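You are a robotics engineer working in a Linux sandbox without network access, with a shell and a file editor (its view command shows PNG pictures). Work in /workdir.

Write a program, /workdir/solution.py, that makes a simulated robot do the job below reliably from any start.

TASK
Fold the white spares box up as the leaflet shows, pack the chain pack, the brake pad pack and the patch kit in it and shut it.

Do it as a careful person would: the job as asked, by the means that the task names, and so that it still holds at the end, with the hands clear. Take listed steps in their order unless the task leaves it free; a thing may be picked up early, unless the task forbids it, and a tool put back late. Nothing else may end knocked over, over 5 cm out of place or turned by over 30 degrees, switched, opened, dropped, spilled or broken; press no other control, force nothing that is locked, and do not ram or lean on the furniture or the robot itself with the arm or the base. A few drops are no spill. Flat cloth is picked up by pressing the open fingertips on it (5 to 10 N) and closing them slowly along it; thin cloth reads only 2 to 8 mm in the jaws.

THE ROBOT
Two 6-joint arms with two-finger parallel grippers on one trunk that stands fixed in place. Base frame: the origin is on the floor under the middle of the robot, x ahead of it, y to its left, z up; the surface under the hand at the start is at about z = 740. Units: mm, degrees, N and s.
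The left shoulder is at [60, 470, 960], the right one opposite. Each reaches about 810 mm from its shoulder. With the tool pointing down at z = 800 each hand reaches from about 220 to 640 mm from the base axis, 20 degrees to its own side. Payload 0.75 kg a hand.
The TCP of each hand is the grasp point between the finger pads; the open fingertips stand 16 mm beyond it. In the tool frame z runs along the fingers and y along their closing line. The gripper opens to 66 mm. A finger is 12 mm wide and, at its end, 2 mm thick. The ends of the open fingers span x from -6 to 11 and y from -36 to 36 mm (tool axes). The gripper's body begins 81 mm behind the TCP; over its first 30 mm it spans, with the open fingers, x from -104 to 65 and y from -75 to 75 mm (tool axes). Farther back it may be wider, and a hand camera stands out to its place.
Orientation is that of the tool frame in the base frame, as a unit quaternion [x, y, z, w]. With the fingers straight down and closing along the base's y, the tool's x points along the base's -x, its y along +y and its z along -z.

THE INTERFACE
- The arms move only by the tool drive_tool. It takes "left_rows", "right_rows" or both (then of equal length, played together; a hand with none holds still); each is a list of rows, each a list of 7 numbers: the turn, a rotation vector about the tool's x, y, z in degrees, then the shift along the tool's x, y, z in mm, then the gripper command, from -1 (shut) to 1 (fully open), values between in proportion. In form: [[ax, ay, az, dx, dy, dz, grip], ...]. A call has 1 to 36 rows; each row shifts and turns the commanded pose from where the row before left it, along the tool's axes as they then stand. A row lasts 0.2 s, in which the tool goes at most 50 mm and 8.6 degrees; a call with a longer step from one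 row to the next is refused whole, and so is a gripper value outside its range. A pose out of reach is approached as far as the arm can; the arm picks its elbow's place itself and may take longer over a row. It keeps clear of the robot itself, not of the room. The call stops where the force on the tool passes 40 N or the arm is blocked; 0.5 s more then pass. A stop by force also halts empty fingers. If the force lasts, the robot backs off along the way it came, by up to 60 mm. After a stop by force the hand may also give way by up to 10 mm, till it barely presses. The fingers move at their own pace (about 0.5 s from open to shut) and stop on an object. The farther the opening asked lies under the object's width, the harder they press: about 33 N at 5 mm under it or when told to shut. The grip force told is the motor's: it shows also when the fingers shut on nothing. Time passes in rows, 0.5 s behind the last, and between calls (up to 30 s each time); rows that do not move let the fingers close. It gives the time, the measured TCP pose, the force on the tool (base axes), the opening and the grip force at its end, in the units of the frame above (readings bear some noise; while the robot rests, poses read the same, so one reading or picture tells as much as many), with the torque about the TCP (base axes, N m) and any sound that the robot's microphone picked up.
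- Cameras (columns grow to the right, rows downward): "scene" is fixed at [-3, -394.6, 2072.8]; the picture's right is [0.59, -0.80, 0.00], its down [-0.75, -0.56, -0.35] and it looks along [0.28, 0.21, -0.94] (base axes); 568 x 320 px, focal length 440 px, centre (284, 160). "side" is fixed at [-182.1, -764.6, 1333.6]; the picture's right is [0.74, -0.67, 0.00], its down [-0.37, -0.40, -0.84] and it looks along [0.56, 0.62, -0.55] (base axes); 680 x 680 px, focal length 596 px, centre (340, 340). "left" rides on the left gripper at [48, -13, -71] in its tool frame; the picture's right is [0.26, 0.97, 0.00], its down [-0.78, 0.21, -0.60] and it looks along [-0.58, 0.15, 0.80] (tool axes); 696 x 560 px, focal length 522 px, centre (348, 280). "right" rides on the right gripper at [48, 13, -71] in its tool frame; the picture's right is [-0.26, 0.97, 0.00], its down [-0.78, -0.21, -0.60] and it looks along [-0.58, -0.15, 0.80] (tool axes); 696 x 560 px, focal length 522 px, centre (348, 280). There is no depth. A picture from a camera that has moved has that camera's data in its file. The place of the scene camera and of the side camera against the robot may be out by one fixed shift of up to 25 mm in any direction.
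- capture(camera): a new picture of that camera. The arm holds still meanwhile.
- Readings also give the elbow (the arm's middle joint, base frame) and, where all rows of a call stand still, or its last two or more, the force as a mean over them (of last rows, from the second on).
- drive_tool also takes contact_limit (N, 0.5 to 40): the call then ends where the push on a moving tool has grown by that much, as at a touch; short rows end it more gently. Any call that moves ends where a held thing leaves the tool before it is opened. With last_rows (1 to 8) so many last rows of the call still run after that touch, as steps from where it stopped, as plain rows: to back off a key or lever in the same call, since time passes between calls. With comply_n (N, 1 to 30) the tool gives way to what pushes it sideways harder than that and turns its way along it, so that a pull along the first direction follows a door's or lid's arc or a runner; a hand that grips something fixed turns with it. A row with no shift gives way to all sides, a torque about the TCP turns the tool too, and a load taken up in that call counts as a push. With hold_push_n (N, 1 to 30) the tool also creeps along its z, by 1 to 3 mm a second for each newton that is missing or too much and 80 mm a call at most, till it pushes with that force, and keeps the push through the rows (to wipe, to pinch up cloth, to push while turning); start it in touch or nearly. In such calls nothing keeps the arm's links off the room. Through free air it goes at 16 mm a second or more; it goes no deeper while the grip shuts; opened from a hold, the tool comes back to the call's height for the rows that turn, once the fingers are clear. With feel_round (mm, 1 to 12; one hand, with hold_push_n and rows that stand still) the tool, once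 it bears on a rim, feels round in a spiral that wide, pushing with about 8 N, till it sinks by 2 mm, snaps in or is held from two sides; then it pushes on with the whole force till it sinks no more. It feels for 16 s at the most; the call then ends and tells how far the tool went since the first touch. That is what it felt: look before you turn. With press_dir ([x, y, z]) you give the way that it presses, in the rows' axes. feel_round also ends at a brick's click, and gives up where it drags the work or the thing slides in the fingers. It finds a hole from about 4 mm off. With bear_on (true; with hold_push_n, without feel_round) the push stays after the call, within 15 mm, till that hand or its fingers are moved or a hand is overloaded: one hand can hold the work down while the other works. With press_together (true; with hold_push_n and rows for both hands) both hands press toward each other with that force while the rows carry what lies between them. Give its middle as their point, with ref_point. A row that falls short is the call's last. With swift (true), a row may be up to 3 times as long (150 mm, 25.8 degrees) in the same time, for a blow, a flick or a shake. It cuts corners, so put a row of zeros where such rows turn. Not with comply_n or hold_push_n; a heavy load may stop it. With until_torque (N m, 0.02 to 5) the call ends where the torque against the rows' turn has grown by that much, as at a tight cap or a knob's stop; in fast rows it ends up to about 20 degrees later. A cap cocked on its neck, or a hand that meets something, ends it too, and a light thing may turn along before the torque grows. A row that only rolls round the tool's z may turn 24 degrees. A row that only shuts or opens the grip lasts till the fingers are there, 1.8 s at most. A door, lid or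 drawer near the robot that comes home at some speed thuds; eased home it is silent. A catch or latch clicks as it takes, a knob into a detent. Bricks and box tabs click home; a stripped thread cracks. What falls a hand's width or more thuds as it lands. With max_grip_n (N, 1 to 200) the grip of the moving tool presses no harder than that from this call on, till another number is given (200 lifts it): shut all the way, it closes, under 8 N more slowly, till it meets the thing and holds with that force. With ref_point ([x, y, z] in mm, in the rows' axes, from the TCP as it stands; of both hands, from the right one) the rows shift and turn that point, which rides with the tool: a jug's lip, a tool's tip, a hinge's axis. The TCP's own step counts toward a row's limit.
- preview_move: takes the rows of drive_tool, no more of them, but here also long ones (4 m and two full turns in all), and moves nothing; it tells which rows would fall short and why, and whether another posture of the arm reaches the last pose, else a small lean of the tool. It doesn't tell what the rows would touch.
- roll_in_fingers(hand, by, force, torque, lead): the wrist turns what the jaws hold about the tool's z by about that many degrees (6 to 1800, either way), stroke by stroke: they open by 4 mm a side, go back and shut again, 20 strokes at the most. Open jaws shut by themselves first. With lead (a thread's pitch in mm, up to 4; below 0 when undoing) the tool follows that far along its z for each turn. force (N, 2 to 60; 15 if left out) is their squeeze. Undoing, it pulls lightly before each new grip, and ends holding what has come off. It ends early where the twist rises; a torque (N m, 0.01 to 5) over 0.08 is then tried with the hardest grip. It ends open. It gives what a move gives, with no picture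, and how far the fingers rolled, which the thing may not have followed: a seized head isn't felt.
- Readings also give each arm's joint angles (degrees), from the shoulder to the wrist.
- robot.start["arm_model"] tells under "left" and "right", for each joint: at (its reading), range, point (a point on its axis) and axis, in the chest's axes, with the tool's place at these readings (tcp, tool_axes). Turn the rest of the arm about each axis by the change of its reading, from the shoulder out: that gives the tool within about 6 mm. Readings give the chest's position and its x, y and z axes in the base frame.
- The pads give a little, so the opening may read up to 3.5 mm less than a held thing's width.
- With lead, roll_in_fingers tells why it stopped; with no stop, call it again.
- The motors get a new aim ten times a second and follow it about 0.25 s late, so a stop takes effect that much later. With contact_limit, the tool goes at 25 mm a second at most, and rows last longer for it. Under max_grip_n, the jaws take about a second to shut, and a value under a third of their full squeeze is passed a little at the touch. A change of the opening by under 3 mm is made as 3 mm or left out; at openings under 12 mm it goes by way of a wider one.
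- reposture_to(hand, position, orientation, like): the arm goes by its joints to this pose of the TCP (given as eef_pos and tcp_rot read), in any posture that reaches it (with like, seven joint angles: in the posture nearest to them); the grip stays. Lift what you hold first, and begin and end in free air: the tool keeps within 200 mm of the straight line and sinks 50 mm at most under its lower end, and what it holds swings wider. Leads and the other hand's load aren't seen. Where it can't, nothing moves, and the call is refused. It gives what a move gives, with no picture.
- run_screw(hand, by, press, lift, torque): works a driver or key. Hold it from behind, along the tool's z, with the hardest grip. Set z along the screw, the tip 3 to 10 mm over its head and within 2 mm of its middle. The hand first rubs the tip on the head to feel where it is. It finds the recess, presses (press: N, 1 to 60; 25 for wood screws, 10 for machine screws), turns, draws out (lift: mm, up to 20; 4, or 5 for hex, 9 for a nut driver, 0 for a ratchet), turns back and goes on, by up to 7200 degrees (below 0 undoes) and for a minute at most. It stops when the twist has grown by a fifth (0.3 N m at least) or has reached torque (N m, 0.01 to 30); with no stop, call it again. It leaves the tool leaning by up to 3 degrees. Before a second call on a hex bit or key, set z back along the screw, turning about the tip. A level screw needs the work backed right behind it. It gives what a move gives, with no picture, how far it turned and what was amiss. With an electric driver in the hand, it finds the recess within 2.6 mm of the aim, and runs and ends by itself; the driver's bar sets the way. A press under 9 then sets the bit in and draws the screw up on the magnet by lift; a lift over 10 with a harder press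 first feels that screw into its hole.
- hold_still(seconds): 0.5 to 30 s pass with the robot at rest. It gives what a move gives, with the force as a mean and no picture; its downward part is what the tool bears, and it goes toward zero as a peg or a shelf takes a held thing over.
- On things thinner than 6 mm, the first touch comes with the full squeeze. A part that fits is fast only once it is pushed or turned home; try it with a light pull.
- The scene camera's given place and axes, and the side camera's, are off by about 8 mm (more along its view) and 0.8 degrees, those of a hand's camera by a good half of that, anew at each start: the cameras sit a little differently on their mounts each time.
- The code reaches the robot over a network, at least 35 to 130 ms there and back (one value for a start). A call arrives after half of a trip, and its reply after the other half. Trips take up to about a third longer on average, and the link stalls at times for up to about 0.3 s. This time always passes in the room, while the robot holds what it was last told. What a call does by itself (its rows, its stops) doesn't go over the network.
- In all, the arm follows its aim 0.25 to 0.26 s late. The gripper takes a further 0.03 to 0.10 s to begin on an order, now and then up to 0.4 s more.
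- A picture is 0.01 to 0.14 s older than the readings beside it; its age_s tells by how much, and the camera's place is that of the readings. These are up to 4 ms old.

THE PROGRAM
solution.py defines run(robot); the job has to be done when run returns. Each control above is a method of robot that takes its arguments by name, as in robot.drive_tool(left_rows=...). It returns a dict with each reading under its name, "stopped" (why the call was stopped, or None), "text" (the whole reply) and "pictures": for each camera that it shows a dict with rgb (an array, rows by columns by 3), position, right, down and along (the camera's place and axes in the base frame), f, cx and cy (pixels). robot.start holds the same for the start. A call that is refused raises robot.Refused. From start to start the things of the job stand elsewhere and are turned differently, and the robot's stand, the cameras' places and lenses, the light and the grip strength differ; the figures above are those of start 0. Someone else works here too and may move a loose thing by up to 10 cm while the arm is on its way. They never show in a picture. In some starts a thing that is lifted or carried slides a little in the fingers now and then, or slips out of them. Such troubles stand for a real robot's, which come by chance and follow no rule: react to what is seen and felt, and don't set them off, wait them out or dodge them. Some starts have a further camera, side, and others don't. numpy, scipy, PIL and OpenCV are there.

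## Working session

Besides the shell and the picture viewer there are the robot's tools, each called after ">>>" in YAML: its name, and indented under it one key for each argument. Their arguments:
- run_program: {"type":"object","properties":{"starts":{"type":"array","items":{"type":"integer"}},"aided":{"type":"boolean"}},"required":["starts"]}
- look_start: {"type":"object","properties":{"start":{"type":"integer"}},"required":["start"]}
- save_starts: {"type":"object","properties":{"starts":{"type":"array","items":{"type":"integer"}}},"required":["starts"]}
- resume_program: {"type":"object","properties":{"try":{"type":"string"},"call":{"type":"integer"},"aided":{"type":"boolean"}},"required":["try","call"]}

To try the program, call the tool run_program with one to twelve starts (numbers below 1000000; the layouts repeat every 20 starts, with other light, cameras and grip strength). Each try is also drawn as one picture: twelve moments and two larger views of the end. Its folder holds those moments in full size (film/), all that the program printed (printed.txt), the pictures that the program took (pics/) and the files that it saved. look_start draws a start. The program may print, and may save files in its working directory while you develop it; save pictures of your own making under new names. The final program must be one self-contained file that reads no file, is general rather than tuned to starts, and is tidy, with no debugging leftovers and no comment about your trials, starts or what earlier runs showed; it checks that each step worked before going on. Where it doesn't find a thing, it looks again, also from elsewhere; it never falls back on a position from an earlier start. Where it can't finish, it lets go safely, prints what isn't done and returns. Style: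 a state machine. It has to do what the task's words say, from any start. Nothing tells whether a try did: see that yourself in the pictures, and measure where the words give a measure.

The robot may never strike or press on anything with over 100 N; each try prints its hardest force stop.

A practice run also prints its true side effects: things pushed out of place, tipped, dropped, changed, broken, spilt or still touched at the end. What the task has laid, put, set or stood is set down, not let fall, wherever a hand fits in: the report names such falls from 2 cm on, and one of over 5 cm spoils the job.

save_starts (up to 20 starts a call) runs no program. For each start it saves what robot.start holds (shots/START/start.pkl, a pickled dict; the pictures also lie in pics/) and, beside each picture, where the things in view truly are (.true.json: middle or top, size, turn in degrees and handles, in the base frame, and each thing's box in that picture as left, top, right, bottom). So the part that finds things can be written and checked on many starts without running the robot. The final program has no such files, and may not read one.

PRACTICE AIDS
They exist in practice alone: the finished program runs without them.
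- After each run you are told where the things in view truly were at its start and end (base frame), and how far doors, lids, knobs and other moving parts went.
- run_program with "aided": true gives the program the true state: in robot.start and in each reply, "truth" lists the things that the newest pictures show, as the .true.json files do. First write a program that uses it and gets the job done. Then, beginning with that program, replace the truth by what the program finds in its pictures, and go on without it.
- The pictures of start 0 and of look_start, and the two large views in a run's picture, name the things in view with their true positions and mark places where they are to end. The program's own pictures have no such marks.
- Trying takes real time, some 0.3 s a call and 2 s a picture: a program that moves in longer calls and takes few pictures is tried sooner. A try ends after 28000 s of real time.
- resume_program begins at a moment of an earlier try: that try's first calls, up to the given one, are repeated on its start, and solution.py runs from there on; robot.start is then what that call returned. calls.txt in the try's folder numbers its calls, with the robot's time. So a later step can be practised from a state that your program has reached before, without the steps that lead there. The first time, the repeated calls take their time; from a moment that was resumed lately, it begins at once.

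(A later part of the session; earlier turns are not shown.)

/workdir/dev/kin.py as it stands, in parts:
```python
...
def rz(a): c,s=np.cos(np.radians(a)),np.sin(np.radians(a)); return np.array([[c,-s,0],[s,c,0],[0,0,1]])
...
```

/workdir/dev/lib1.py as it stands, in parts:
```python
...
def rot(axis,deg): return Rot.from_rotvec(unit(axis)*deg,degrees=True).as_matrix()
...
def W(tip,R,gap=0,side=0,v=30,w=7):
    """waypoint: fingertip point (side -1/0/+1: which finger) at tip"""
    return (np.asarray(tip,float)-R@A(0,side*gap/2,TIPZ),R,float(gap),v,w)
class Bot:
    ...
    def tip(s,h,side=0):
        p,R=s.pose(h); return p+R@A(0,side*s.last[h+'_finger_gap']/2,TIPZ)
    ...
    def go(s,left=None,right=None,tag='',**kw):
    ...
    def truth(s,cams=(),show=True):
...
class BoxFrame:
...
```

```bash
cd /workdir/dev; cat b_vision.py; cat dbg.py; cat t_err.py
```

```text
# ---------------------------------------------------------------- pictures

def sample(image, pixels, order=1):
    return map_coordinates(image, [pixels[..., 1] - 0.5, pixels[..., 0] - 0.5], order=order, cval=np.nan)


class View:
    """A picture with its camera's pose, which is uncertain by `doubt` (mm, degrees) about `pivot`."""

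    def __init__(self, picture, R, position, pivot=None, doubt=(3.0, 0.5)):
        self.rgb = picture["rgb"].astype(np.float32)
        self.f, self.centre = picture["f"], vec(picture["cx"], picture["cy"])
        self.R0, self.position0 = R, np.asarray(position, float)
        self.pivot = self.position0 if pivot is None else pivot
        self.doubt = np.repeat(np.asarray(doubt, float), 3)
        self.hidden = np.zeros(self.rgb.shape[:2], np.float32)
        self.card = cv2.GaussianBlur(np.log(self.rgb[..., 2] + 25), (0, 0), 0.8)
        self.correct(np.zeros(6))

    def correct(self, error):
        self.error = error
        turn = from_rotvec(error[3:])
        self.R = turn @ self.R0
        self.position = self.pivot + turn @ (self.position0 - self.pivot) + error[:3]

    def project(self, points):
        c = (points - self.position) @ self.R
        return self.centre + self.f * c[..., :2] / np.maximum(c[..., 2:], 1.0)

    def on_plane(self, pixels, z):
        pixels = (np.asarray(pixels, float) - self.centre) / self.f
        rays = np.concatenate([pixels, np.ones(pixels.shape[:-1] + (1,))], -1) @ self.R.T
        return self.position + rays * (z - self.position[2]) / rays[..., 2:]

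    def hide(self, parts, margin):
        """Marks what these convex parts cover."""
        mask = np.zeros(self.hidden.shape, np.uint8)
        for part in parts:
            depth = (part - self.position) @ self.R[:, 2] - 8
            ahead, behind = np.flatnonzero(depth > 0), np.flatnonzero(depth <= 0)
            if len(ahead):
                cuts = [part[i] + (part[j] - part[i]) * depth[i] / (depth[i] - depth[j]) for i in ahead for j in behind]
                pixels = self.project(np.vstack([part[ahead], *cuts])).clip(-2e4, 2e4)
                cv2.fillConvexPoly(mask, cv2.convexHull(pixels.astype(np.int32)), 1)
        self.hidden = np.maximum(self.hidden, cv2.dilate(mask, np.ones((2 * margin + 1,) * 2, np.uint8)))

    def shows(self, pixels):
        return sample(self.hidden, pixels, 0) == 0


def edge_peaks(image, pixels, normals, reach, polarity):
    """The three strongest steps along each normal: their offsets and strengths."""
    offsets = np.arange(-reach - 1, reach + 1.1, 0.5 if reach < 12 else 1.0)
    step = offsets[1] - offsets[0]
    slope = np.gradient(sample(image, pixels[:, None] + normals[:, None] * offsets[:, None]), step, axis=1)
    slope = np.nan_to_num(np.where(polarity[:, None] == 0, abs(slope), slope * polarity[:, None]))
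    before, here, after = slope[:, :-2], slope[:, 1:-1], slope[:, 2:]
    peaks = np.where((here > before) & (here >= after) & (here > 0), here, 0)
    best = np.argsort(-peaks, axis=1)[:, :3]
    before, here, after, strength = (np.take_along_axis(a, best, 1) for a in (before, here, after, peaks))
    shift = 0.5 * (before - after) / np.minimum(before - 2 * here + after, -1e-9)
    return offsets[1:-1][best] + step * shift.clip(-1, 1), strength


# ---------------------------------------------------------------- where a hand's camera really sits

MOUNT = {hand: (frame(vec(-0.5772, -0.153 * s, 0.8021), vec(-0.7753, -0.2057 * s, -0.5971)), vec(48.1, 12.7 * s, -70.7))
         for hand, s in MIRROR.items()}
FINGER_EDGES = [((5.8, 0.18, 16.68), (-0.7, 0.08, 16.48)), ((7.8, 3.1, 14.7), (13.7, 14.7, -13.3)),
                ((-3.1, 0.3, 14.0), (-14.7, 3.5, -18.6))]


def find_mount(hand, picture, gap):
    """The camera's pose in the tool frame, from the outlines of the open fingers, and the share that fits."""
    t = np.linspace(0, 1, 12)[:, None]
    points = np.vstack([np.add(a, np.subtract(b, a) * t) for a, b in FINGER_EDGES]) + (0, gap / 2, 0)
    along = np.repeat([unit(np.subtract(b, a)) for a, b in FINGER_EDGES], len(t), 0)
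    points, along = (np.vstack([a * (1, -1, 1), a]) for a in (points, along))
    view = View(picture, *MOUNT[hand], doubt=(3.5, 0.4))
    bright = cv2.GaussianBlur(np.log(view.rgb.max(2) + 25), (0, 0), 0.8)
    pixels = view.project(points)
    middles = np.repeat(pixels.reshape(2, -1, 2).mean(1), len(points) // 2, 0)
    normals = unit((view.project(points + 0.1 * along) - pixels)[:, ::-1] * (-1, 1))
    normals *= np.sign(((pixels - middles) * normals).sum(1))[:, None]
    coarse = cv2.GaussianBlur(bright, (0, 0), 2.5)
    shifts = cuboid(*[np.arange(-12, 12.1, 1.0)] * 3)
    tried = view.project(points[::2] - shifts[:, None])
    steps = np.nan_to_num(sample(coarse, tried + 4 * normals[::2]) - sample(coarse, tried - 4 * normals[::2]))
    view.correct(np.r_[shifts[np.tanh(3 * steps).sum(1).argmax()], 0, 0, 0])
    for reach in (10, 5, 3):
        pixels = view.project(points)
        offsets, strength = edge_peaks(bright, pixels, normals, reach, np.ones(len(points)))
        found = pixels + normals * offsets[:, :1]
        for _ in range(4):
            miss = ((found - view.project(points)) * normals).sum(1)
            weight = (strength[:, 0] > 0.02) / (1 + (4 * miss / reach) ** 2) ** 2 / 0.4 ** 2
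            J = view_jacobian(view, points, pixel_gradient(view, points, normals))
            H = J.T @ (J * weight[:, None]) + np.diag(view.doubt ** -2)
            view.correct(view.error + np.linalg.solve(H, J.T @ (weight * miss) - view.error / view.doubt ** 2))
    return (view.R, view.position), np.mean((abs(miss) < 1.2) & (strength[:, 0] > 0.02))


def pixel_gradient(view, points, normals):
    """How far each point's picture moves along its normal when the point moves."""
    c = (points - view.position) @ view.R
    inward = -(normals * c[:, :2]).sum(1) / c[:, 2]
    return np.column_stack([normals, inward]) * (view.f / c[:, 2:]) @ view.R.T


def view_jacobian(view, points, gradient):
    return -np.hstack([gradient, np.radians(np.cross(points - view.pivot, gradient))])


# ---------------------------------------------------------------- fitting the box to pictures

def make_edge_points():
    """Points along the panels' outlines: panel, flat place, outward direction and the crease they lie on, if any."""
    rows = []
    for index, (name, (_, _, _, outline)) in enumerate(PANELS.items()):
        creases = [c for c in CREASES if c == name or PANELS[c][0] == name]
        for loop in [outline] + (SLOTS if name == "base" else []):
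            for a, b in zip(loop, np.roll(loop, -1, 0)):
                length, along = np.linalg.norm(b - a), unit(b - a)
                on = [c for c in creases if max(abs(np.cross(vec(*p, CARD / 2) - PANELS[c][1], PANELS[c][2])[2])
                                                for p in (a, b)) < 0.1]
                if length > 8:
                    for t in np.linspace(3, length - 3, max(2, int(length / 5))):
                        rows.append((index, *(a + along * t), along[1], -along[0], CREASES.index(on[0]) if on else -1))
    rows = np.array(rows)
    flat = np.column_stack([rows[:, 1:3], np.full(len(rows), CARD / 2)])
    return rows[:, 0].astype(int), flat, np.column_stack([rows[:, 3:5], np.zeros(len(rows))]), rows[:, 5].astype(int)


EDGE_PANEL, EDGE_FLAT, EDGE_OUT, EDGE_CREASE = make_edge_points()


def carries(crease, panel):
    return panel is not None and (panel == crease or carries(crease, PANELS[panel][0]))


CARRIED = {crease: np.array([carries(crease, panel) for panel in PANELS]) for crease in CREASES}


def inside(outline, points):
    a, b = outline, np.roll(outline, -1, 0)
    x, y = points[:, :1], points[:, 1:2]
    crosses = (a[:, 1] > y) != (b[:, 1] > y)
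    return (crosses & (x < a[:, 0] + (y - a[:, 1]) * (b[:, 0] - a[:, 0]) / (b[:, 1] - a[:, 1] + 1e-9))).sum(1) % 2 == 1


def first_hit(box, eye, targets):
    """For each ray from the eye through a target: how far beyond the target it meets card, and which panel."""
    distance = np.linalg.norm(targets - eye, axis=1)
    rays = (targets - eye) / distance[:, None]
    nearest, which = np.full(len(targets), np.inf), np.full(len(targets), -1)
    for index, (name, (R, t)) in enumerate(box.placed.items()):
        start, local = (eye - t) @ R, rays @ R
        outline = PANELS[name][3]
        for w in (0, CARD):
            length = (w - start[2]) / np.where(abs(local[:, 2]) < 1e-6, 1e-6, local[:, 2])
            spot = start[:2] + local[:, :2] * length[:, None]
            hit = (length > 0) & (length < nearest) & (spot > outline.min(0)).all(1) & (spot < outline.max(0)).all(1)
            hit[hit] = inside(outline, spot[hit])
            if name == "base":
                hit[hit] = ~(inside(SLOTS[0], spot[hit]) | inside(SLOTS[1], spot[hit]))
            nearest[hit], which[hit] = length[hit], index
    return nearest - distance, which


def place(box, panels, flat):
    R, t = (np.array(a)[panels] for a in zip(*box.placed.values()))
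    return np.einsum("nij,nj->ni", R, flat) + t


class Edges:
    """The outlines of the box's faces that a view should show."""

    def __init__(self, box, view, skip=(), only=None):
        chosen = ~np.array([name in skip for name in PANELS])[EDGE_PANEL]
        if only is not None:
            chosen &= CARRIED[only][EDGE_PANEL]
        panel, flat, out, crease = (a[chosen] for a in (EDGE_PANEL, EDGE_FLAT, EDGE_OUT, EDGE_CREASE))
        middle = place(box, panel, flat)
        outward = place(box, panel, flat + out) - middle
        up = place(box, panel, flat + EZ) - middle
        to_eye = unit(view.position - middle)
        facing = (up * to_eye).sum(1)
        flat = flat + EZ * (np.sign(facing) * CARD / 2)[:, None]
        points = place(box, panel, flat)
        pixels = view.project(points)
        keep = view.shows(pixels) & (abs(facing) > 0.06) & ((points - view.position) @ view.R[:, 2] > 20) & (crease < 0)
        panel, flat, points, pixels, outward, up, to_eye = (a[keep] for a in (panel, flat, points, pixels, outward, up, to_eye))
        normals = unit((view.project(points + np.cross(up, outward)) - pixels)[:, ::-1] * (-1, 1))
        normals *= np.sign(((view.project(points + outward) - pixels) * normals).sum(1))[:, None]
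        clear = first_hit(box, view.position, points - 0.6 * outward)[0] > -1.0
        across = unit(outward - to_eye * (outward * to_eye).sum(1)[:, None])
        beyond, behind = first_hit(box, view.position, points + 1.2 * across)
        cut_face = (outward * to_eye).sum(1) > 0.3
        clear &= beyond > -2.0
        clear &= (behind < 0) | (behind == panel) | (beyond > 4) | cut_face
        self.polarity = np.where((behind < 0) | cut_face, -1, 0)[clear]
        self.panel, self.flat, self.points, self.pixels, self.normals = (
            a[clear] for a in (panel, flat, points, pixels, normals))


def box_jacobian(box, names, panels, points, gradient):
    columns = []
    for name in names:
        if name in CREASES:
            point, axis = box.crease(name)
            columns.append(np.radians((np.cross(axis, points - point) * gradient).sum(1)) * CARRIED[name][panels])
        else:
            k = Box.POSE.index(name)
            columns.append(gradient[:, k] if k < 3 else np.radians(np.cross(points - box.origin, gradient)[:, k - 3]))
    return np.array(columns).reshape(len(names), len(points)).T


class Fit:
    """Refines the box's values that have a `doubt`, and the views' poses, on the edges in the pictures."""

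    def __init__(self, box, views, doubt, reaches=(24, 12, 6, 3), skip=()):
        names = list(doubt)
        prior = np.concatenate([[doubt[n] for n in names]] + [view.doubt for view in views]) ** -2.0
        x = np.concatenate([np.zeros(len(names))] + [view.error for view in views])
        self.box = box
        for reach in reaches:
            found = []
            for view in views:
                edges = Edges(self.box, view, skip)
                offsets, strength = edge_peaks(view.card, edges.pixels, edges.normals, reach, edges.polarity)
                ends = edges.pixels[:, None] + edges.normals[:, None] * offsets[..., None]
                strength = np.where(view.shows(ends), strength, 0)
                found.append((edges, offsets, np.clip((strength - 0.008) / 0.04, 0, 1)))
            for scale in reach * vec(0.6, 0.45, 0.33, 0.25, 0.2):
                H, g, self.hits = np.diag(prior), -prior * x, []
                for k, (view, (edges, offsets, strength)) in enumerate(zip(views, found)):
                    points = place(self.box, edges.panel, edges.flat)
                    misses = offsets - ((view.project(points) - edges.pixels) * edges.normals).sum(1)[:, None]
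                    weights = strength / (1 + (misses / scale) ** 2) ** 2
                    best = weights.argmax(1)[:, None]
                    miss, weight = (np.take_along_axis(a, best, 1)[:, 0] for a in (misses, weights))
                    gradient = pixel_gradient(view, points, edges.normals)
                    J = np.zeros((len(points), len(x)))
                    J[:, :len(names)] = box_jacobian(self.box, names, edges.panel, points, gradient)
                    J[:, len(names) + 6 * k:][:, :6] = view_jacobian(view, points, gradient)
                    H += J.T @ (J * weight[:, None]) / (1.5 * scale) ** 2
                    g += J.T @ (weight * miss) / (1.5 * scale) ** 2
                    self.hits.append((edges, (abs(miss) < 1.5) & (np.take_along_axis(strength, best, 1)[:, 0] > 0.1)))
                x = x + np.linalg.solve(H, g)
                self.box = box.but({name: box[name] + x[i] for i, name in enumerate(names)})
                for k, view in enumerate(views):
                    view.correct(x[len(names) + 6 * k:][:6])
        self.spread = dict(zip(names, np.sqrt(np.diag(np.linalg.inv(H)))))
        self.count = sum(int(hit.sum()) for _, hit in self.hits)
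        self.share = self.count / max(1, sum(len(hit) for _, hit in self.hits))

    def support(self, *panels):
        """How many edge points of these panels were found, and how many were looked for."""
        wanted = np.array([name in panels for name in PANELS])
        hits = np.concatenate([hit[wanted[edges.panel]] for edges, hit in self.hits])
        return int(hits.sum()), len(hits)


# ---- development helpers
import json, pickle, time
from PIL import Image
np.set_printoptions(suppress=True, precision=1, linewidth=200)
TRUE_NAMES = {'front wall': 'front', 'wall top': 'rim', 'inner wall': 'inner', 'back wall': 'back', 'lid': 'lid', 'lid flap': 'flap',
              'left side': 'far side', 'right side': 'near side', 'left front ear': 'far front ear', 'left back ear': 'far back ear',
              'right front ear': 'near front ear', 'right back ear': 'near back ear', 'left lid wing': 'far wing', 'right lid wing': 'near wing'}
SHORT = {n: ''.join(w[0] for w in n.split()).upper() if ' ' in n else n for n in CREASES}
def true_values(things):
    v = {}
    for t in things or []:
        n = t['name'].replace('white spares box', '').strip()
        if n == '' and 'centre' in t:
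            v.update(x=t['centre'][0], y=t['centre'][1], yaw=wrap(t['yaw'] + 180))
            if t['tilt']: v['tilt'] = t['tilt']
        elif n in TRUE_NAMES: v[TRUE_NAMES[n]] = t['now']
    return v
def brief(v):
    return ' '.join(f"{SHORT.get(k,k)}={x:.0f}" for k, x in v.items() if k in ('x', 'y', 'yaw') or (k not in ('z','roll','pitch') and abs(x) > 1.5))
def overlay(view, box, hits=None, name=None):
    im = np.ascontiguousarray((view.rgb * np.where(view.hidden > 0, .7, 1)[..., None]).astype(np.uint8))
    e, hit = hits if hits else (Edges(box, view), None)
    for i, q in enumerate(view.project(place(box, e.panel, e.flat))):
        c = (255, 0, 0) if hit is None or not hit[i] else (0, 200, 0) if e.polarity[i] else (0, 120, 255)
        cv2.circle(im, (int(q[0]), int(q[1])), 1 if view.rgb.shape[0] > 400 else 0, c, -1)
    if name: Image.fromarray(im).save(name)
    return im
exec(open('/workdir/dev/a_geom.py').read()+open('/workdir/dev/b_vision.py').read()+open('/workdir/dev/dbg.py').read())
def tool(s,h): return np.array(s[h+'_eef_pos']),Rotation.from_quat(s[h+'_tcp_rot']).as_matrix()
ims=[]
for i in range(20):
    d=pickle.load(open(f'/workdir/shots/{i}/start.pkl','rb'))
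    T={}
    for c in d['pictures']: T.update(true_values(json.load(open(f'/workdir/shots/{i}/pics/000_{c}.true.json'))['things']))
    box=Box(**T); out=[]
    for h in HANDS:
        t=time.time(); (Rm,tm),share=find_mount(h,d['pictures'][h],d[h+'_finger_gap']); out.append(f"{tm-MOUNT[h][1]} {share:.2f}")
    p,R=tool(d,'right'); v=View(d['pictures']['right'],R@Rm,p+R@tm,p,(6,3)); v.hide([x@R.T+p for x in gripper_parts('right',66)[:4]],3)
    t=time.time(); f=Fit(box,[v],{},reaches=(60,40,24,12,6,3))
    print(i,*out,v.error,f.count,round(f.share,2),round(time.time()-t,2)); ims.append(overlay(v,f.box,f.hits[0]))
Image.fromarray(np.vstack([np.hstack(ims[i:i+3]) for i in(0,3)])).resize((1566,840)).save('/workdir/tmp/m.png')
```

```bash
cd /workdir/dev; cat lib1.py; cat e1.py; cat mont.py; cat util.py
```

```text
import json, pickle
from PIL import Image
HANDS=('left','right')
def A(*v): return np.array(v, float)
def unit(v):
    v=np.asarray(v,float); return v/np.linalg.norm(v)
def frame(z, y):
    z=unit(z); y=np.asarray(y,float); y=unit(y-z*(y@z)); return np.column_stack([np.cross(y,z),y,z])
def rot(axis,deg): return Rot.from_rotvec(unit(axis)*deg,degrees=True).as_matrix()
def rvec(R): return Rot.from_matrix(R).as_rotvec(degrees=True)
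def rmat(v): return Rot.from_rotvec(v,degrees=True).as_matrix()
UPV=A(0,0,1); DOWN=frame([0,0,-1],[0,1,0]); TIPZ=17.
LAG_UP=A(.35,.35,1.0,.4,-.1,.5); LAG_DN=A(-.27,-1.0,.05,-.3,-.7,-.1)
np.set_printoptions(suppress=True,precision=1,linewidth=200)
def W(tip,R,gap=0,side=0,v=30,w=7):
    """waypoint: fingertip point (side -1/0/+1: which finger) at tip"""
    return (np.asarray(tip,float)-R@A(0,side*gap/2,TIPZ),R,float(gap),v,w)
class Bot:
    def __init__(s, robot):
        s.r=robot; s.last=robot.start; s.log=[]
        s.cmd={};s.des={};s.lag={};s.gap={h:s.last[h+'_finger_gap'] for h in HANDS}
        for h in HANDS: s.resync(h)
    def q(s,h): return j6(s.last[h+'_joint angles'])
    def pose(s,h): return np.array(s.last[h+'_eef_pos'],float),Rot.from_quat(s.last[h+'_tcp_rot']).as_matrix()
    def tip(s,h,side=0):
        p,R=s.pose(h); return p+R@A(0,side*s.last[h+'_finger_gap']/2,TIPZ)
    def resync(s,h):
        s.cmd[h]=s.pose(h); s.des[h]=s.pose(h); s.lag[h]=np.zeros(6)
    def go(s,left=None,right=None,tag='',**kw):
        paths={h:([p] if isinstance(p,tuple) else p) for h,p in(('left',left),('right',right)) if p is not None}
        n=len(next(iter(paths.values()))); seq={h:[] for h in paths}; at={h:(*s.des[h],s.gap[h]) for h in paths}
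        for k in range(n):
            m=1
            for h in paths:
                p,R,g,v,w=paths[h][k]; m=max(m,np.linalg.norm(p-at[h][0])/v,np.linalg.norm(rvec(at[h][1].T@R))/w,abs(g-at[h][2])/v)
            m=int(np.ceil(m-1e-6))
            for h in paths:
                p,R,g,v,w=paths[h][k]; p0,R0,g0=at[h]; rv=rvec(R0.T@R)
                seq[h]+=[(p0+(p-p0)*t,R0@rmat(rv*t),g0+(g-g0)*t) for t in np.arange(1,m+1)/m]; at[h]=(p,R,g)
        rows={}
        for h in paths:
            q=ik(h,*s.des[h],s.q(h)); lag=s.lag[h]; pc,Rc=s.cmd[h]; rows[h]=[]
            for p,R,g in seq[h]:
                qn=ik(h,p,R,q)
                if qn is None or (qn<LO).any() or (qn>HI).any(): raise RuntimeError(f'unreachable {tag} {h} {p} {qn}')
                lag=np.clip(lag+4*(qn-q),LAG_DN,LAG_UP); q=qn
                pn,Rn=fk(h,q+lag)
                rows[h].append([float(x) for x in(*rvec(Rc.T@Rn),*(Rc.T@(pn-pc)),np.clip(g/33-1,-1,1))]); pc,Rc=pn,Rn
            s.cmd[h]=(pc,Rc); s.lag[h]=lag; s.des[h]=at[h][:2]; s.gap[h]=at[h][2]
        N=len(next(iter(rows.values())))
        for i in range(0,N,36):
            s.last=s.r.drive_tool(**{h+'_rows':r[i:i+36] for h,r in rows.items()},**kw)
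            if s.last['stopped'] or 'short' in s.last['text']:
                print('STOP',s.last['stopped'],[l for l in s.last['text'].split('\n') if not l.startswith(('left_','right_','chest'))])
                for h in paths: s.resync(h)
                break
        for h in paths:
            print(f"{s.last['time_s']:.0f}s {tag} {h[0]} tip",s.tip(h),'err',s.pose(h)[0]-at[h][0],'F',s.last[h+'_wrist_force'],'gap',s.last[h+'_finger_gap'])
            s.log.append((h,s.cmd[h],s.des[h],s.lag[h],{k:v for k,v in s.last.items() if k not in('pictures','truth','arm_model')}))
        snd=[l for l in s.last['text'].split('\n') if 'sound' in l or 'click' in l]
        if snd: print('   SOUND',snd)
        return s.last
    def truth(s,cams=(),show=True):
        T={}
        for c in cams:
            for t in s.r.capture(camera=c)['truth']: T[t['name'].replace('white spares box','').strip()]=t
        if not cams:
            for t in s.last.get('truth',[]): T[t['name'].replace('white spares box','').strip()]=t
        if show:
            b=T.get('',{}); print('   BOX',b.get('centre'),b.get('yaw'),b.get('tilt'),{k:t['now'] for k,t in T.items() if 'now' in t and abs(t['now'])>.5})
        return T
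class BoxFrame:
    def __init__(s,T):
        b=T['']; ax=T.get('front wall',T.get('back wall'))
        s.R=rz(b['yaw']+180); s.o=A(*b['centre'][:2],740); s.u,s.v=s.R[:,0],s.R[:,1]
    def __call__(s,u,v,w=0): return s.o+s.R@A(u,v,w)
def radial(h,p,tilt,spin=0):
    d=unit(A(*(np.asarray(p)-SH[h])[:2],0)); az=np.degrees(np.arctan2(d[1],d[0]))
    return rz(az)@ry(-tilt)@DOWN@rz(spin)
def run(robot):
    b=Bot(robot); B=BoxFrame(b.truth())
    hp=B(0,110,2.6); RL=radial('left',hp,42)
    R0=B.R@rz(90)@DOWN     # tool y along -u; finger side -1 is the outer one
    R=rot(B.v,20)@R0
    b.go(left=W(hp+A(0,0,60),RL),right=W(B(158,-20,60),R,66,-1),tag='over')
    b.go(left=[W(hp+A(0,0,8),RL),W(hp-A(0,0,8),RL,v=4)],tag='hold')
    b.go(right=[W(B(158,-20,10),R,66,-1),W(B(158,-20,-3),R,66,-1,v=3)],tag='down')
    b.truth(['right'])
    b.go(right=W(B(145,-20,-1),R,66,-1,v=3),tag='in'); b.truth()
    for a,r in((10,48),(20,48),(30,48),(45,46),(60,44)):
        b.go(right=W(B(96.5+r*np.cos(np.radians(a)),-20,r*np.sin(np.radians(a))),R,66,-1,v=4),tag=f'arc{a}'); b.truth()
    b.truth(['right'])
    for a in (75,90,105,120,140):
        r=40
        pt=lambda a:B(96.5+r*np.cos(np.radians(a)),-20,1+r*np.sin(np.radians(a)))
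        b.go(right=W(pt(a),R,66,-1,v=6),tag=f'arc{a}'); b.truth()
        b.go(right=[W(pt(max(a-40,30)),R,66,-1,v=8),W(pt(30),R,66,-1,v=8)],tag=f'back'); b.truth()
        b.last=robot.hold_still(seconds=10); b.truth()
    b.truth(['right','left','scene'])
import sys
from PIL import Image, ImageDraw
def mont(files,out,cols=3,rot=0,scale=1.0):
    ims=[Image.open(f).convert('RGB').rotate(rot) for f in files]
    ims=[i.resize((int(i.width*scale),int(i.height*scale)),Image.LANCZOS) for i in ims]
    w=max(i.width for i in ims);h=max(i.height for i in ims)
    W=Image.new('RGB',(w*cols,h*((len(ims)+cols-1)//cols)))
    for k,i in enumerate(ims):
        ImageDraw.Draw(i).text((3,3),files[k].split('/')[-1],fill=(255,255,0))
        W.paste(i,((k%cols)*w,(k//cols)*h))
    W.save(out)
if __name__=='__main__':
    mont(sys.argv[5:],sys.argv[1],int(sys.argv[2]),int(sys.argv[3]),float(sys.argv[4]))
import numpy as np, cv2, json, pickle
from PIL import Image
from scipy.spatial.transform import Rotation as Rot
def loadpic(path):
    d=json.load(open(path[:-4]+'.json')); d['rgb']=np.array(Image.open(path).convert('RGB')); return d
def camRT(p):
    R=np.column_stack([p['right'],p['down'],p['along']]); u,_,v=np.linalg.svd(R); return u@v,np.array(p['position'],float)
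def proj(p,X,RT=None):
    R,t=RT or camRT(p); c=(X-t)@R
    return np.stack([p['cx']+p['f']*c[...,0]/c[...,2],p['cy']+p['f']*c[...,1]/c[...,2]],-1)
def rect(p,o,yaw,ur,vr,s=2,z=743,RT=None):
    u=np.arange(ur[0],ur[1],1/s); v=np.arange(vr[0],vr[1],1/s)
    V,U=np.meshgrid(v[::-1],u[::-1])
    c,sn=np.cos(np.radians(yaw)),np.sin(np.radians(yaw))
    X=np.stack([o[0]+c*U-sn*V,o[1]+sn*U+c*V,np.full(U.shape,float(z))],-1)
    q=proj(p,X,RT).astype(np.float32)-0.5
    return cv2.remap(p['rgb'],q[...,0],q[...,1],cv2.INTER_CUBIC)
```

```bash
cd /workdir; ls runs runs/* | head -60; ls start0/pics pics | head -30; cat shots/0/pics/000_scene.true.json | head -c 5000
```

```text
runs:
002_start0
003_start0
004_start0
005_start0

runs/002_start0:
calls.txt
film
film.png
pics
printed.txt
solution.py

runs/003_start0:
calls.txt
film
film.png
log.pkl
pics
printed.txt
solution.py

runs/004_start0:
calls.txt
film
film.png
log.pkl
pics
printed.txt
solution.py

runs/005_start0:
calls.txt
film
film.png
pics
printed.txt
solution.py
pics:

start0/pics:
000_left.json
000_left.png
000_right.json
000_right.png
000_scene.json
000_scene.png
000_side.json
000_side.png
{"time_s": 0.0, "things": [{"name": "white spares box", "centre": [374.0, -262.0, 741.0], "size": [193.0, 163.0, 3.0], "yaw": -176.0, "tilt": 0, "foot_top_z": [740.0, 743.0], "box": [277, 162, 354, 226]}, {"name": "chain pack", "centre": [496.0, 101.0, 759.0], "size": [105.0, 52.0, 20.0], "yaw": -104.0, "tilt": 0, "foot_top_z": [749.0, 769.0], "box": [233, 83, 264, 116]}, {"name": "white spares box inside", "top": [374.0, -264.0, 743.0], "size": [166.0, 126.0], "yaw": -176.0}, {"name": "brake pad pack", "centre": [411.0, 125.0, 758.0], "size": [70.0, 48.0, 18.0], "yaw": -108.0, "tilt": 0, "foot_top_z": [749.0, 767.0], "box": [215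, 102, 239, 126]}, {"name": "patch kit", "centre": [329.0, 148.0, 758.0], "size": [75.0, 36.0, 19.0], "yaw": -111.0, "tilt": 0, "foot_top_z": [749.0, 768.0], "box": [195, 116, 216, 141]}, {"name": "spares board", "centre": [411.0, 125.0, 744.0], "size": [140.0, 280.0, 9.0], "yaw": -106.0, "tilt": 0, "foot_top_z": [740.0, 749.0], "box": [181, 78, 273, 155]}, {"name": "white spares box front wall", "centre": [367.0, -154.0, 741.0], "moves": "turns", "axis": [1.0, 0.07, 0.0], "pivot": [368.0, -181.0, 741.0], "now": -0.0, "shut_open": [90.0, 0.0], "box": [263, 145, 308, 202]}, {"name": "white spares box left side", "centre": [497.0, -254.0, 741.0], "moves": "turns", "axis": [0.07, -1.0, 0.0], "pivot": [470.0, -256.0, 741.0], "now": 0.0, "shut_open": [90.0, 0.0], "box": [339, 153, 361, 179]}, {"name": "white spares box back wall", "centre": [381.0, -370.0, 741.0], "moves": "turns", "axis": [-1.0, -0.07, 0.0], "pivot": [380.0, -344.0, 741.0], "now": -0.0, "shut_open": [90.0, 0.0], "box": [341, 180, 369, 227]}, {"name": "white spares box right side", "centre": [251.0, -271.0, 741.0], "moves": "turns", "axis": [-0.07, 1.0, 0.0], "pivot": [278.0, -269.0, 741.0], "now": 0.0, "shut_open": [90.0, 0.0], "box": [269, 203, 315, 239]}, {"name": "white spares box wall top", "centre": [365.0, -124.0, 741.0], "moves": "turns", "axis": [1.0, 0.07, 0.0], "pivot": [365.0, -128.0, 741.0], "now": -0.0, "shut_open": [90.0, 0.0], "box": [262, 145, 295, 193]}, {"name": "white spares box inner wall", "centre": [363.0, -95.0, 741.0], "handles": [[361.0, -77.0, 741.0]], "moves": "turns", "axis": [1.0, 0.07, 0.0], "pivot": [364.0, -121.0, 741.0], "now": -0.0, "shut_open": [90.0, 0.0], "box": [249, 138, 294, 192]}, {"name": "white spares box left front ear", "centre": [489.0, -146.0, 741.0], "handles":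 [[477.0, -125.0, 741.0]], "moves": "turns", "axis": [1.0, 0.07, 0.0], "pivot": [492.0, -176.0, 741.0], "now": -0.0, "shut_open": [90.0, 0.0]}, {"name": "white spares box left back ear", "centre": [504.0, -361.0, 741.0], "handles": [[495.0, -384.0, 741.0]], "moves": "turns", "axis": [-1.0, -0.07, 0.0], "pivot": [503.0, -332.0, 741.0], "now": 0.0, "shut_open": [90.0, 0.0], "box": [354, 166, 376, 188]}, {"name": "white spares box right front ear", "centre": [244.0, -163.0, 741.0], "handles": [[247.0, -140.0, 741.0]], "moves": "turns", "axis": [1.0, 0.07, 0.0], "pivot": [245.0, -193.0, 741.0], "now": -0.0, "shut_open": [90.0, 0.0], "box": [255, 194, 277, 216]}, {"name": "white spares box right back ear", "centre": [259.0, -378.0, 741.0], "handles": [[265.0, -400.0, 741.0]], "moves": "turns", "axis": [-1.0, -0.07, 0.0], "pivot": [256.0, -349.0, 741.0], "now": 0.0, "shut_open": [90.0, 0.0]}]}
```

View /workdir/start0/pics/000_side.png

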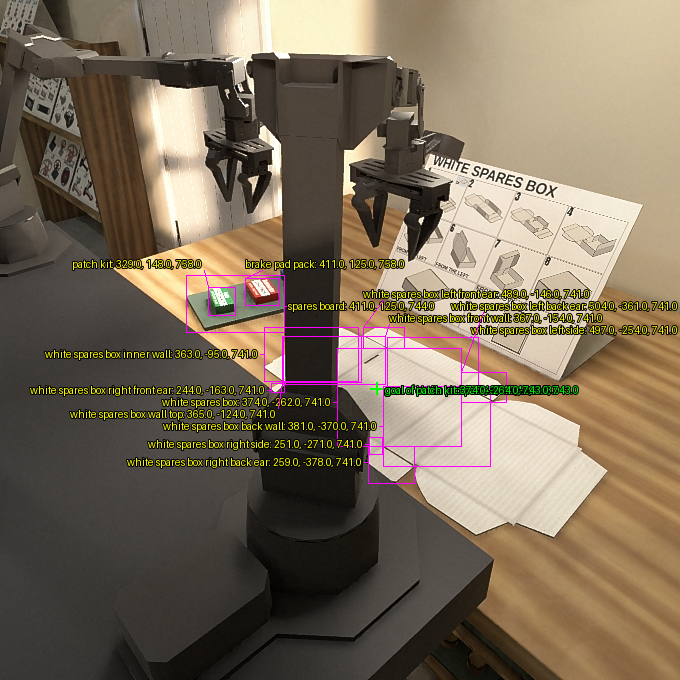

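```bash
cd /workdir; ls -la tmp | head -40; cat runs/005_start0/printed.txt | head -70; cat dev/kin.py | head -40; python3 - <<'E'
import json
for c in ('side','right','left'):
    d=json.load(open(f'/workdir/shots/0/pics/000_{c}.true.json'))
    for t in d['things']:
        if any(k in t['name'] for k in ('lid','leaf','inside','goal')): print(c,t)
E
```

```text
total 6628
drwxr-xr-x 2 agent agent    4096 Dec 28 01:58 .
drwxr-xr-x 8 agent agent    4096 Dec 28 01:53 ..
-rw-r--r-- 1 agent agent    1982 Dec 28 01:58 fit0.pkl
-rw-r--r-- 1 agent agent 1702802 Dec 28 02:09 m.png
-rw-r--r-- 1 agent agent 1767801 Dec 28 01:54 m2.png
-rw-r--r-- 1 agent agent 3297979 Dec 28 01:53 scenes.png
   BOX [374.0, -262.0, 741.0] -176.0 0 {}
3s over l tip [ 366.3 -150.5  800.2] err [-0.1  1.6 -2.3] F [-4.0, 7.7, 2.3] gap 0.0
3s over r tip [ 500.9 -273.6  809.7] err [-1.1 -0.5 -1.6] F [-7.6, -2.0, 0.4] gap 66.1
5s hold l tip [ 368.7 -159.7  752.3] err [ 2.2 -7.  17.3] F [-3.3, 9.4, 11.5] gap 0.0
7s down r tip [ 502.1 -273.9  751.6] err [ 0.  -0.8  3.3] F [-5.7, -2.8, 9.8] gap 65.1
   BOX [377.0, -271.0, 742.0] -176.0 0 {}
9s in r tip [ 494.6 -274.8  751.4] err [ 5.2 -0.9  1.2] F [10.9, 2.0, -2.2] gap 66.1
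   BOX [376.0, -271.0, 742.0] -177.0 0 {}
10s arc10 r tip [ 488.8 -277.4  756.5] err [ 0.9 -3.4 -3.1] F [8.6, 1.2, -2.0] gap 66.1
   BOX [371.0, -273.0, 742.0] -178.0 0 {'left side': 1.0}
11s arc20 r tip [ 482.4 -272.8  764.4] err [-3.1  1.3 -3.4] F [7.3, 2.7, -2.6] gap 66.1
   BOX [371.0, -273.0, 742.0] -178.0 0 {'left side': 1.0}
12s arc30 r tip [ 479.6 -274.   771.4] err [-2.4  0.4 -4. ] F [7.7, 2.6, -2.4] gap 66.1
   BOX [371.0, -273.0, 742.0] -178.0 0 {'left side': 1.0}
14s arc45 r tip [ 471.6 -273.3  780.2] err [-1.4  1.8 -3.7] F [7.8, 2.4, -2.2] gap 66.1
   BOX [371.0, -273.0, 742.0] -178.0 0 {'left side': 1.0}
15s arc60 r tip [ 460.9 -274.6  785.8] err [-1.6  1.1 -3.7] F [7.4, 1.9, -2.1] gap 66.1
   BOX [371.0, -273.0, 742.0] -178.0 0 {'left side': 1.0}
   BOX [371.0, -273.0, 742.0] -178.0 0 {'left side': 1.0}
16s arc75 r tip [ 449.6 -275.2  788.2] err [-1.4  1.4 -2.8] F [7.2, 3.5, -2.6] gap 66.1
   BOX [371.0, -273.0, 742.0] -178.0 0 {'left side': 1.0}
17s back r tip [ 473.2 -275.6  771. ] err [-1.9 -0.5 -1.4] F [-5.6, -2.3, 2.0] gap 66.1
   BOX [372.0, -273.0, 742.0] -178.0 0 {'left side': 1.0}
   BOX [372.0, -273.0, 742.0] -178.0 0 {'left side': 1.0}
30s arc90 r tip [ 439.4 -275.5  789.4] err [-1.2  1.8 -3. ] F [6.8, 2.8, -3.3] gap 66.1
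   BOX [372.0, -273.0, 742.0] -178.0 0 {'left side': 1.0}
32s back r tip [ 473.7 -276.2  771.8] err [-1.5 -1.2 -0.6] F [-5.8, -1.9, 1.5] gap 66.1
   BOX [372.0, -273.0, 742.0] -178.0 0 {'left side': 1.0}
   BOX [372.0, -273.0, 742.0] -178.0 0 {'left side': 1.0}
44s arc105 r tip [ 429.  -276.5  788.8] err [-1.4  1.5 -2.1] F [7.3, 2.0, -1.7] gap 66.1
   BOX [372.0, -273.0, 742.0] -178.0 0 {'left side': 1.0}
47s back r tip [ 473.6 -276.   772.1] err [-1.6 -0.9 -0.2] F [-7.0, -2.3, 1.8] gap 66.1
   BOX [372.0, -273.0, 742.0] -178.0 0 {'left side': 1.0}
   BOX [372.0, -273.0, 742.0] -178.0 0 {'left side': 1.0}
60s arc120 r tip [ 419.6 -277.2  785.3] err [-1.2  1.5 -1.6] F [7.2, 2.5, -2.4] gap 66.1
   BOX [372.0, -273.0, 742.0] -178.0 0 {'left side': 1.0}
62s back r tip [ 473.3 -274.6  772.2] err [-1.9  0.5 -0.2] F [-5.9, -2.3, 1.3] gap 66.1
   BOX [372.0, -273.0, 742.0] -178.0 0 {'left side': 1.0}
   BOX [372.0, -274.0, 742.0] -178.0 0 {'left side': 1.0}
76s arc140 r tip [ 408.2 -277.9  777.5] err [-1.9  1.6 -0.5] F [5.4, 1.6, -2.4] gap 66.1
   BOX [372.0, -274.0, 742.0] -178.0 0 {'left side': 1.0}
78s back r tip [ 472.8 -275.4  770.8] err [-2.4 -0.4 -1.5] F [-6.8, -2.0, 1.0] gap 66.1
   BOX [372.0, -274.0, 742.0] -178.0 0 {'left side': 1.0}
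   BOX [372.0, -274.0, 742.0] -178.0 0 {'left side': 1.0}
   BOX [372.0, -274.0, 742.0] -178.0 0 {'left side': 1.0}
import numpy as np
from scipy.spatial.transform import Rotation as Rot
def rx(a): c,s=np.cos(np.radians(a)),np.sin(np.radians(a)); return np.array([[1,0,0],[0,c,-s],[0,s,c]])
def ry(a): c,s=np.cos(np.radians(a)),np.sin(np.radians(a)); return np.array([[c,0,s],[0,1,0],[-s,0,c]])
def rz(a): c,s=np.cos(np.radians(a)),np.sin(np.radians(a)); return np.array([[c,-s,0],[s,c,0],[0,0,1]])
SH={'left':np.array([60,470,960.]),'right':np.array([60,-470,960.])}
SG={'left':-1,'right':1}
UP=np.array([59.55,0,300.]); FORE=300.; HAND=199.75
T0=np.array([[0,0,1],[0,1,0],[-1,0,0.]])
def fk(h,q,full=False):
    s=SG[h]; R0=rz(s*q[0]); R1=R0@ry(q[1]); e=SH[h]+R1@UP; R2=R1@ry(q[2]-90); w=e+R2[:,0]*FORE
    R3=R2@rx(s*q[3]); R4=R3@ry(q[4]); R5=R4@rx(s*q[5]); p=w+R5[:,0]*HAND
    if full: return p,R5@T0,[SH[h],SH[h],e,w,w,w],[s*R0[:,2],R0[:,1],R1[:,1],s*R2[:,0],R3[:,1],s*R4[:,0]]
    return p,R5@T0
LO=np.array([-175,-104,2,-175,-105,-175]); HI=np.array([175,70,178,175,126,175])
def ik(h,p,R,near=None):
    s=SG[h]; R5=R@T0.T; d=p-R5[:,0]*HAND-SH[h]
    q0=np.degrees(np.arctan2(d[1],d[0])); r=np.hypot(d[0],d[1]); D=np.linalg.norm(d); L=np.linalg.norm(UP)
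    c=(L*L+D*D-FORE**2)/(2*L*D)
    if abs(c)>1: return None
    el=np.arctan2(d[2],r)+np.arccos(c); q1=np.degrees(np.arctan2(UP[2],UP[0])-el)
    q2=90-q1-np.degrees(np.arctan2(d[2]-L*np.sin(el),r-L*np.cos(el)))
    M=(rz(q0)@ry(q1+q2-90)).T@R5
    q4=np.degrees(np.arccos(np.clip(M[0,0],-1,1))); q3=np.degrees(np.arctan2(M[1,0],-M[2,0])); q5=np.degrees(np.arctan2(M[0,1],M[0,2]))
    w=lambda a:(a+180)%360-180
    a=np.array([s*q0,q1,q2,s*q3,q4,s*q5]); b=np.array([s*q0,q1,q2,w(s*q3+180),-q4,w(s*q5+180)])
    if near is None: return a if abs(a[3])<=110 else b
    return a if abs(a-near)[3:].sum()<=abs(b-near)[3:].sum() else b
def jac(h,q):
    p,R,P,Ax=fk(h,q,True)
    return np.array([np.r_[np.cross(a,p-o),a] for o,a in zip(P,Ax)]).T
def j6(j): return np.delete(np.array(j,float),2)
side {'name': 'white spares box inside', 'top': [374.0, -264.0, 743.0], 'size': [166.0, 126.0], 'yaw': -176.0}
right {'name': 'white spares box inside', 'top': [374.0, -264.0, 743.0], 'size': [166.0, 126.0], 'yaw': -176.0}
left {'name': 'white spares box inside', 'top': [374.0, -264.0, 743.0], 'size': [166.0, 126.0], 'yaw': -176.0}
```

```bash
cd /workdir; ls runs/002_start0/pics runs/003_start0/pics runs/004_start0/pics runs/005_start0/pics | grep png; cat dev/p_look2.py | head -30; python3 -c "
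import json
for i in range(20):
    for c in ('scene','side','right','left'):
        d=json.load(open(f'/workdir/shots/{i}/pics/000_{c}.true.json'))
        for t in d['things']:
            if 'lid' in t['name'] : print(i,c,t)
" | head -8
```

```text
000_left.png
000_right.png
000_scene.png
000_side.png
003_right.png
006_right.png
008_right.png
010_right.png
012_right.png
015_right.png
017_right.png
019_right.png
022_right.png
024_right.png
026_right.png
029_scene.png
030_side.png
000_left.png
000_right.png
000_scene.png
000_side.png
004_right.png
008_right.png
011_right.png
014_right.png
018_right.png
020_right.png
022_right.png
024_right.png
027_right.png
029_right.png
031_right.png
034_right.png
036_right.png
038_right.png
041_right.png
043_right.png
045_right.png
047_right.png
050_right.png
052_right.png
057_left.png
060_left.png
062_left.png
064_left.png
066_left.png
068_left.png
071_left.png
076_right.png
079_right.png
082_right.png
085_right.png
088_right.png
000_left.png
000_right.png
000_scene.png
000_side.png
106_right.png
108_right.png
112_right.png
115_right.png
000_left.png
000_right.png
000_scene.png
000_side.png
005_right.png
013_right.png
036_right.png
037_left.png
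038_scene.png
def run(robot):
    b=Bot(robot)
    log=[]
    def cap(c):
        r=robot.capture(camera=c)
        log.append(dict(cam=c,pic=r['pictures'][c],truth=r.get('truth'),state={k:v for k,v in b.last.items() if k not in('pictures','truth','arm_model')}))
    D=frame([0,0,-1],[0,1,0])
    def tilt(a,yaw=0): return Rot.from_euler('z',yaw,degrees=True).as_matrix()@Rot.from_euler('y',-a,degrees=True).as_matrix()@D
    b.go('left',[300,330,1050],D)
    for g in (1,0.5,0,-0.5,-1):
        b.go('right',[380,-300,900],tilt(-25),g); b.go('right',[380,-300,900],tilt(-25),g)
        cap('right')
    b.grip['right']=1
    for p,a,yaw in [([380,-300,1100],-30,0),([380,-400,1050],-30,0),([330,-300,1000],-20,40),([330,-350,1000],-10,80),([400,-250,900],0,90),([400,-350,850],0,90),([380,-250,850],0,-90),([380,-180,850],0,-60),([300,-200,850],0,0),([300,-400,850],0,0),([300,-520,850],0,0),([300,-520,950],-10,0),([330,-250,830],20,45),([330,-380,830],20,90),([400,-400,900],0,135)]:
        b.go('right',p,tilt(a,yaw)); cap('right')
    b.go('right',[330,-380,1000],tilt(0,0))
    b.go('right',[330,-600,1000],tilt(0,0))
    for p,a,yaw in [([350,50,950],0,-60),([350,0,900],0,-90),([350,-50,900],10,-70),([380,-100,850],30,-60),([380,-150,820],40,-65),([380,-190,800],45,-65),([380,0,850],-20,-90)]:
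        b.go('left',p,tilt(a,yaw)); cap('left')
    # look at the other hand
    b.go('left',[380,100,950],tilt(0,0))
    b.go('right',[330,-250,950],tilt(0,0))
    b.go('right',[380,-60,930],tilt(55,90)); cap('right')
    b.go('left',[380,100,950],tilt(0,-90)); cap('right')
    b.go('left',[380,100,950],tilt(0,-90),-1);b.go('left',[380,100,950],tilt(0,-90),-1); cap('right')
    b.go('left',[380,130,930],tilt(0,-90),1); 
    b.go('right',[380,-100,930],tilt(55,90)); cap('right')
    b.go('left',[380,130,930],tilt(0,0),1); cap('right')
    pickle.dump(log,open('log.pkl','wb'))
1 scene {'name': 'white spares box right lid wing', 'centre': [231.0, -231.0, 741.0], 'handles': [[210.0, -235.0, 741.0]], 'moves': 'turns', 'axis': [0.47, 0.88, 0.0], 'pivot': [251.0, -238.0, 741.0], 'now': 0.0, 'shut_open': [90.0, 0.0]}
1 scene {'name': 'white spares box lid', 'centre': [332.0, -281.0, 741.0], 'moves': 'turns', 'axis': [-0.88, 0.47, 0.0], 'pivot': [368.0, -213.0, 741.0], 'now': -0.0, 'shut_open': [90.0, 0.0], 'box': [346, 208, 424, 289]}
1 side {'name': 'white spares box right lid wing', 'centre': [231.0, -231.0, 741.0], 'handles': [[210.0, -235.0, 741.0]], 'moves': 'turns', 'axis': [0.47, 0.88, 0.0], 'pivot': [251.0, -238.0, 741.0], 'now': 0.0, 'shut_open': [90.0, 0.0], 'box': [255, 427, 309, 523]}
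1 side {'name': 'white spares box lid', 'centre': [332.0, -281.0, 741.0], 'moves': 'turns', 'axis': [-0.88, 0.47, 0.0], 'pivot': [368.0, -213.0, 741.0], 'now': -0.0, 'shut_open': [90.0, 0.0], 'box': [289, 423, 456, 547]}
1 right {'name': 'white spares box right lid wing', 'centre': [231.0, -231.0, 741.0], 'handles': [[210.0, -235.0, 741.0]], 'moves': 'turns', 'axis': [0.47, 0.88, 0.0], 'pivot': [251.0, -238.0, 741.0], 'now': 0.0, 'shut_open': [90.0, 0.0], 'box': [0, 0, 161, 54]}
1 right {'name': 'white spares box lid', 'centre': [332.0, -281.0, 741.0], 'moves': 'turns', 'axis': [-0.88, 0.47, 0.0], 'pivot': [368.0, -213.0, 741.0], 'now': -0.0, 'shut_open': [90.0, 0.0], 'box': [0, 12, 169, 263]}
1 left {'name': 'white spares box right lid wing', 'centre': [231.0, -231.0, 741.0], 'handles': [[210.0, -235.0, 741.0]], 'moves': 'turns', 'axis': [0.47, 0.88, 0.0], 'pivot': [251.0, -238.0, 741.0], 'now': 0.0, 'shut_open': [90.0, 0.0]}
1 left {'name': 'white spares box lid', 'centre': [332.0, -281.0, 741.0], 'moves': 'turns', 'axis': [-0.88, 0.47, 0.0], 'pivot': [368.0, -213.0, 741.0], 'now': -0.0, 'shut_open': [90.0, 0.0]}Exception ignored on flushing sys.stdout:
BrokenPipeError: [Errno 32] Broken pipe
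```

```bash
cd /workdir/dev; python3 - <<'E'
s=open('lib1.py').read()
s=s.replace("def W(tip,R,gap=0,side=0,v=30,w=7):","def W(tip,R,gap=0,side=0,v=30,w=7,cmd=None):").replace("R,float(gap),v,w)","R,float(gap if cmd is None else cmd),v,w)").replace("TIPZ=17.","TIPZ=16.6")
s=s.replace(",abs(g-at[h][2])/v)",")").replace("g0+(g-g0)*t)","g)")
open('lib1.py','w').write(s)
E
cat > e2.py <<'E'
def run(robot):
    b=Bot(robot); B=BoxFrame(b.truth())
    R0=B.R@rz(90)@DOWN     # tool y along -u; finger +1 is the inner one (A)
    def R(phi): return rot(B.v,-phi)@R0
    ua=87
    b.go(right=W(B(ua,0,40),R(-2),66,1),tag='over')
    b.go(right=[W(B(ua,0,10),R(-2),66,1,v=8),W(B(ua,0,-1),R(-2),66,1,v=3)],tag='down')
    print('A',B.R.T@(b.tip('right',1)-B.o),'B',B.R.T@(b.tip('right',-1)-B.o),b.last['right_wrist_torque'])
    b.truth(['right'])
    def st(tag,p,**kw):
        b.go(right=p,tag=tag,**kw); b.truth()
        print('    A',B.R.T@(b.tip('right',1)-B.o),'B',B.R.T@(b.tip('right',-1)-B.o),b.last['right_wrist_torque'],b.last['right_grip_force'])
    st('squeeze',[W(B(ua,0,-1),R(-2),66,1,cmd=50)]*5,max_grip_n=6)
    a=96.5-ua
    for phi in (1,4,8,16,24,32,40):
        g=a*np.cos(np.radians(phi))+np.sqrt(53.5**2-(a*np.sin(np.radians(phi)))**2)
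        st(f'roll{phi}',W(B(ua,0,-1),R(phi),g,1,cmd=50,w=2))
    b.truth(['right','scene'])
    st('open',[W(B(ua,0,-1),R(40),66,1)]*3)
    st('back',W(B(ua,0,-1),R(0),66,1))
    b.truth(['right'])
E
cat kin.py lib1.py e2.py > ../solution.py
```

```text
(no output)
```

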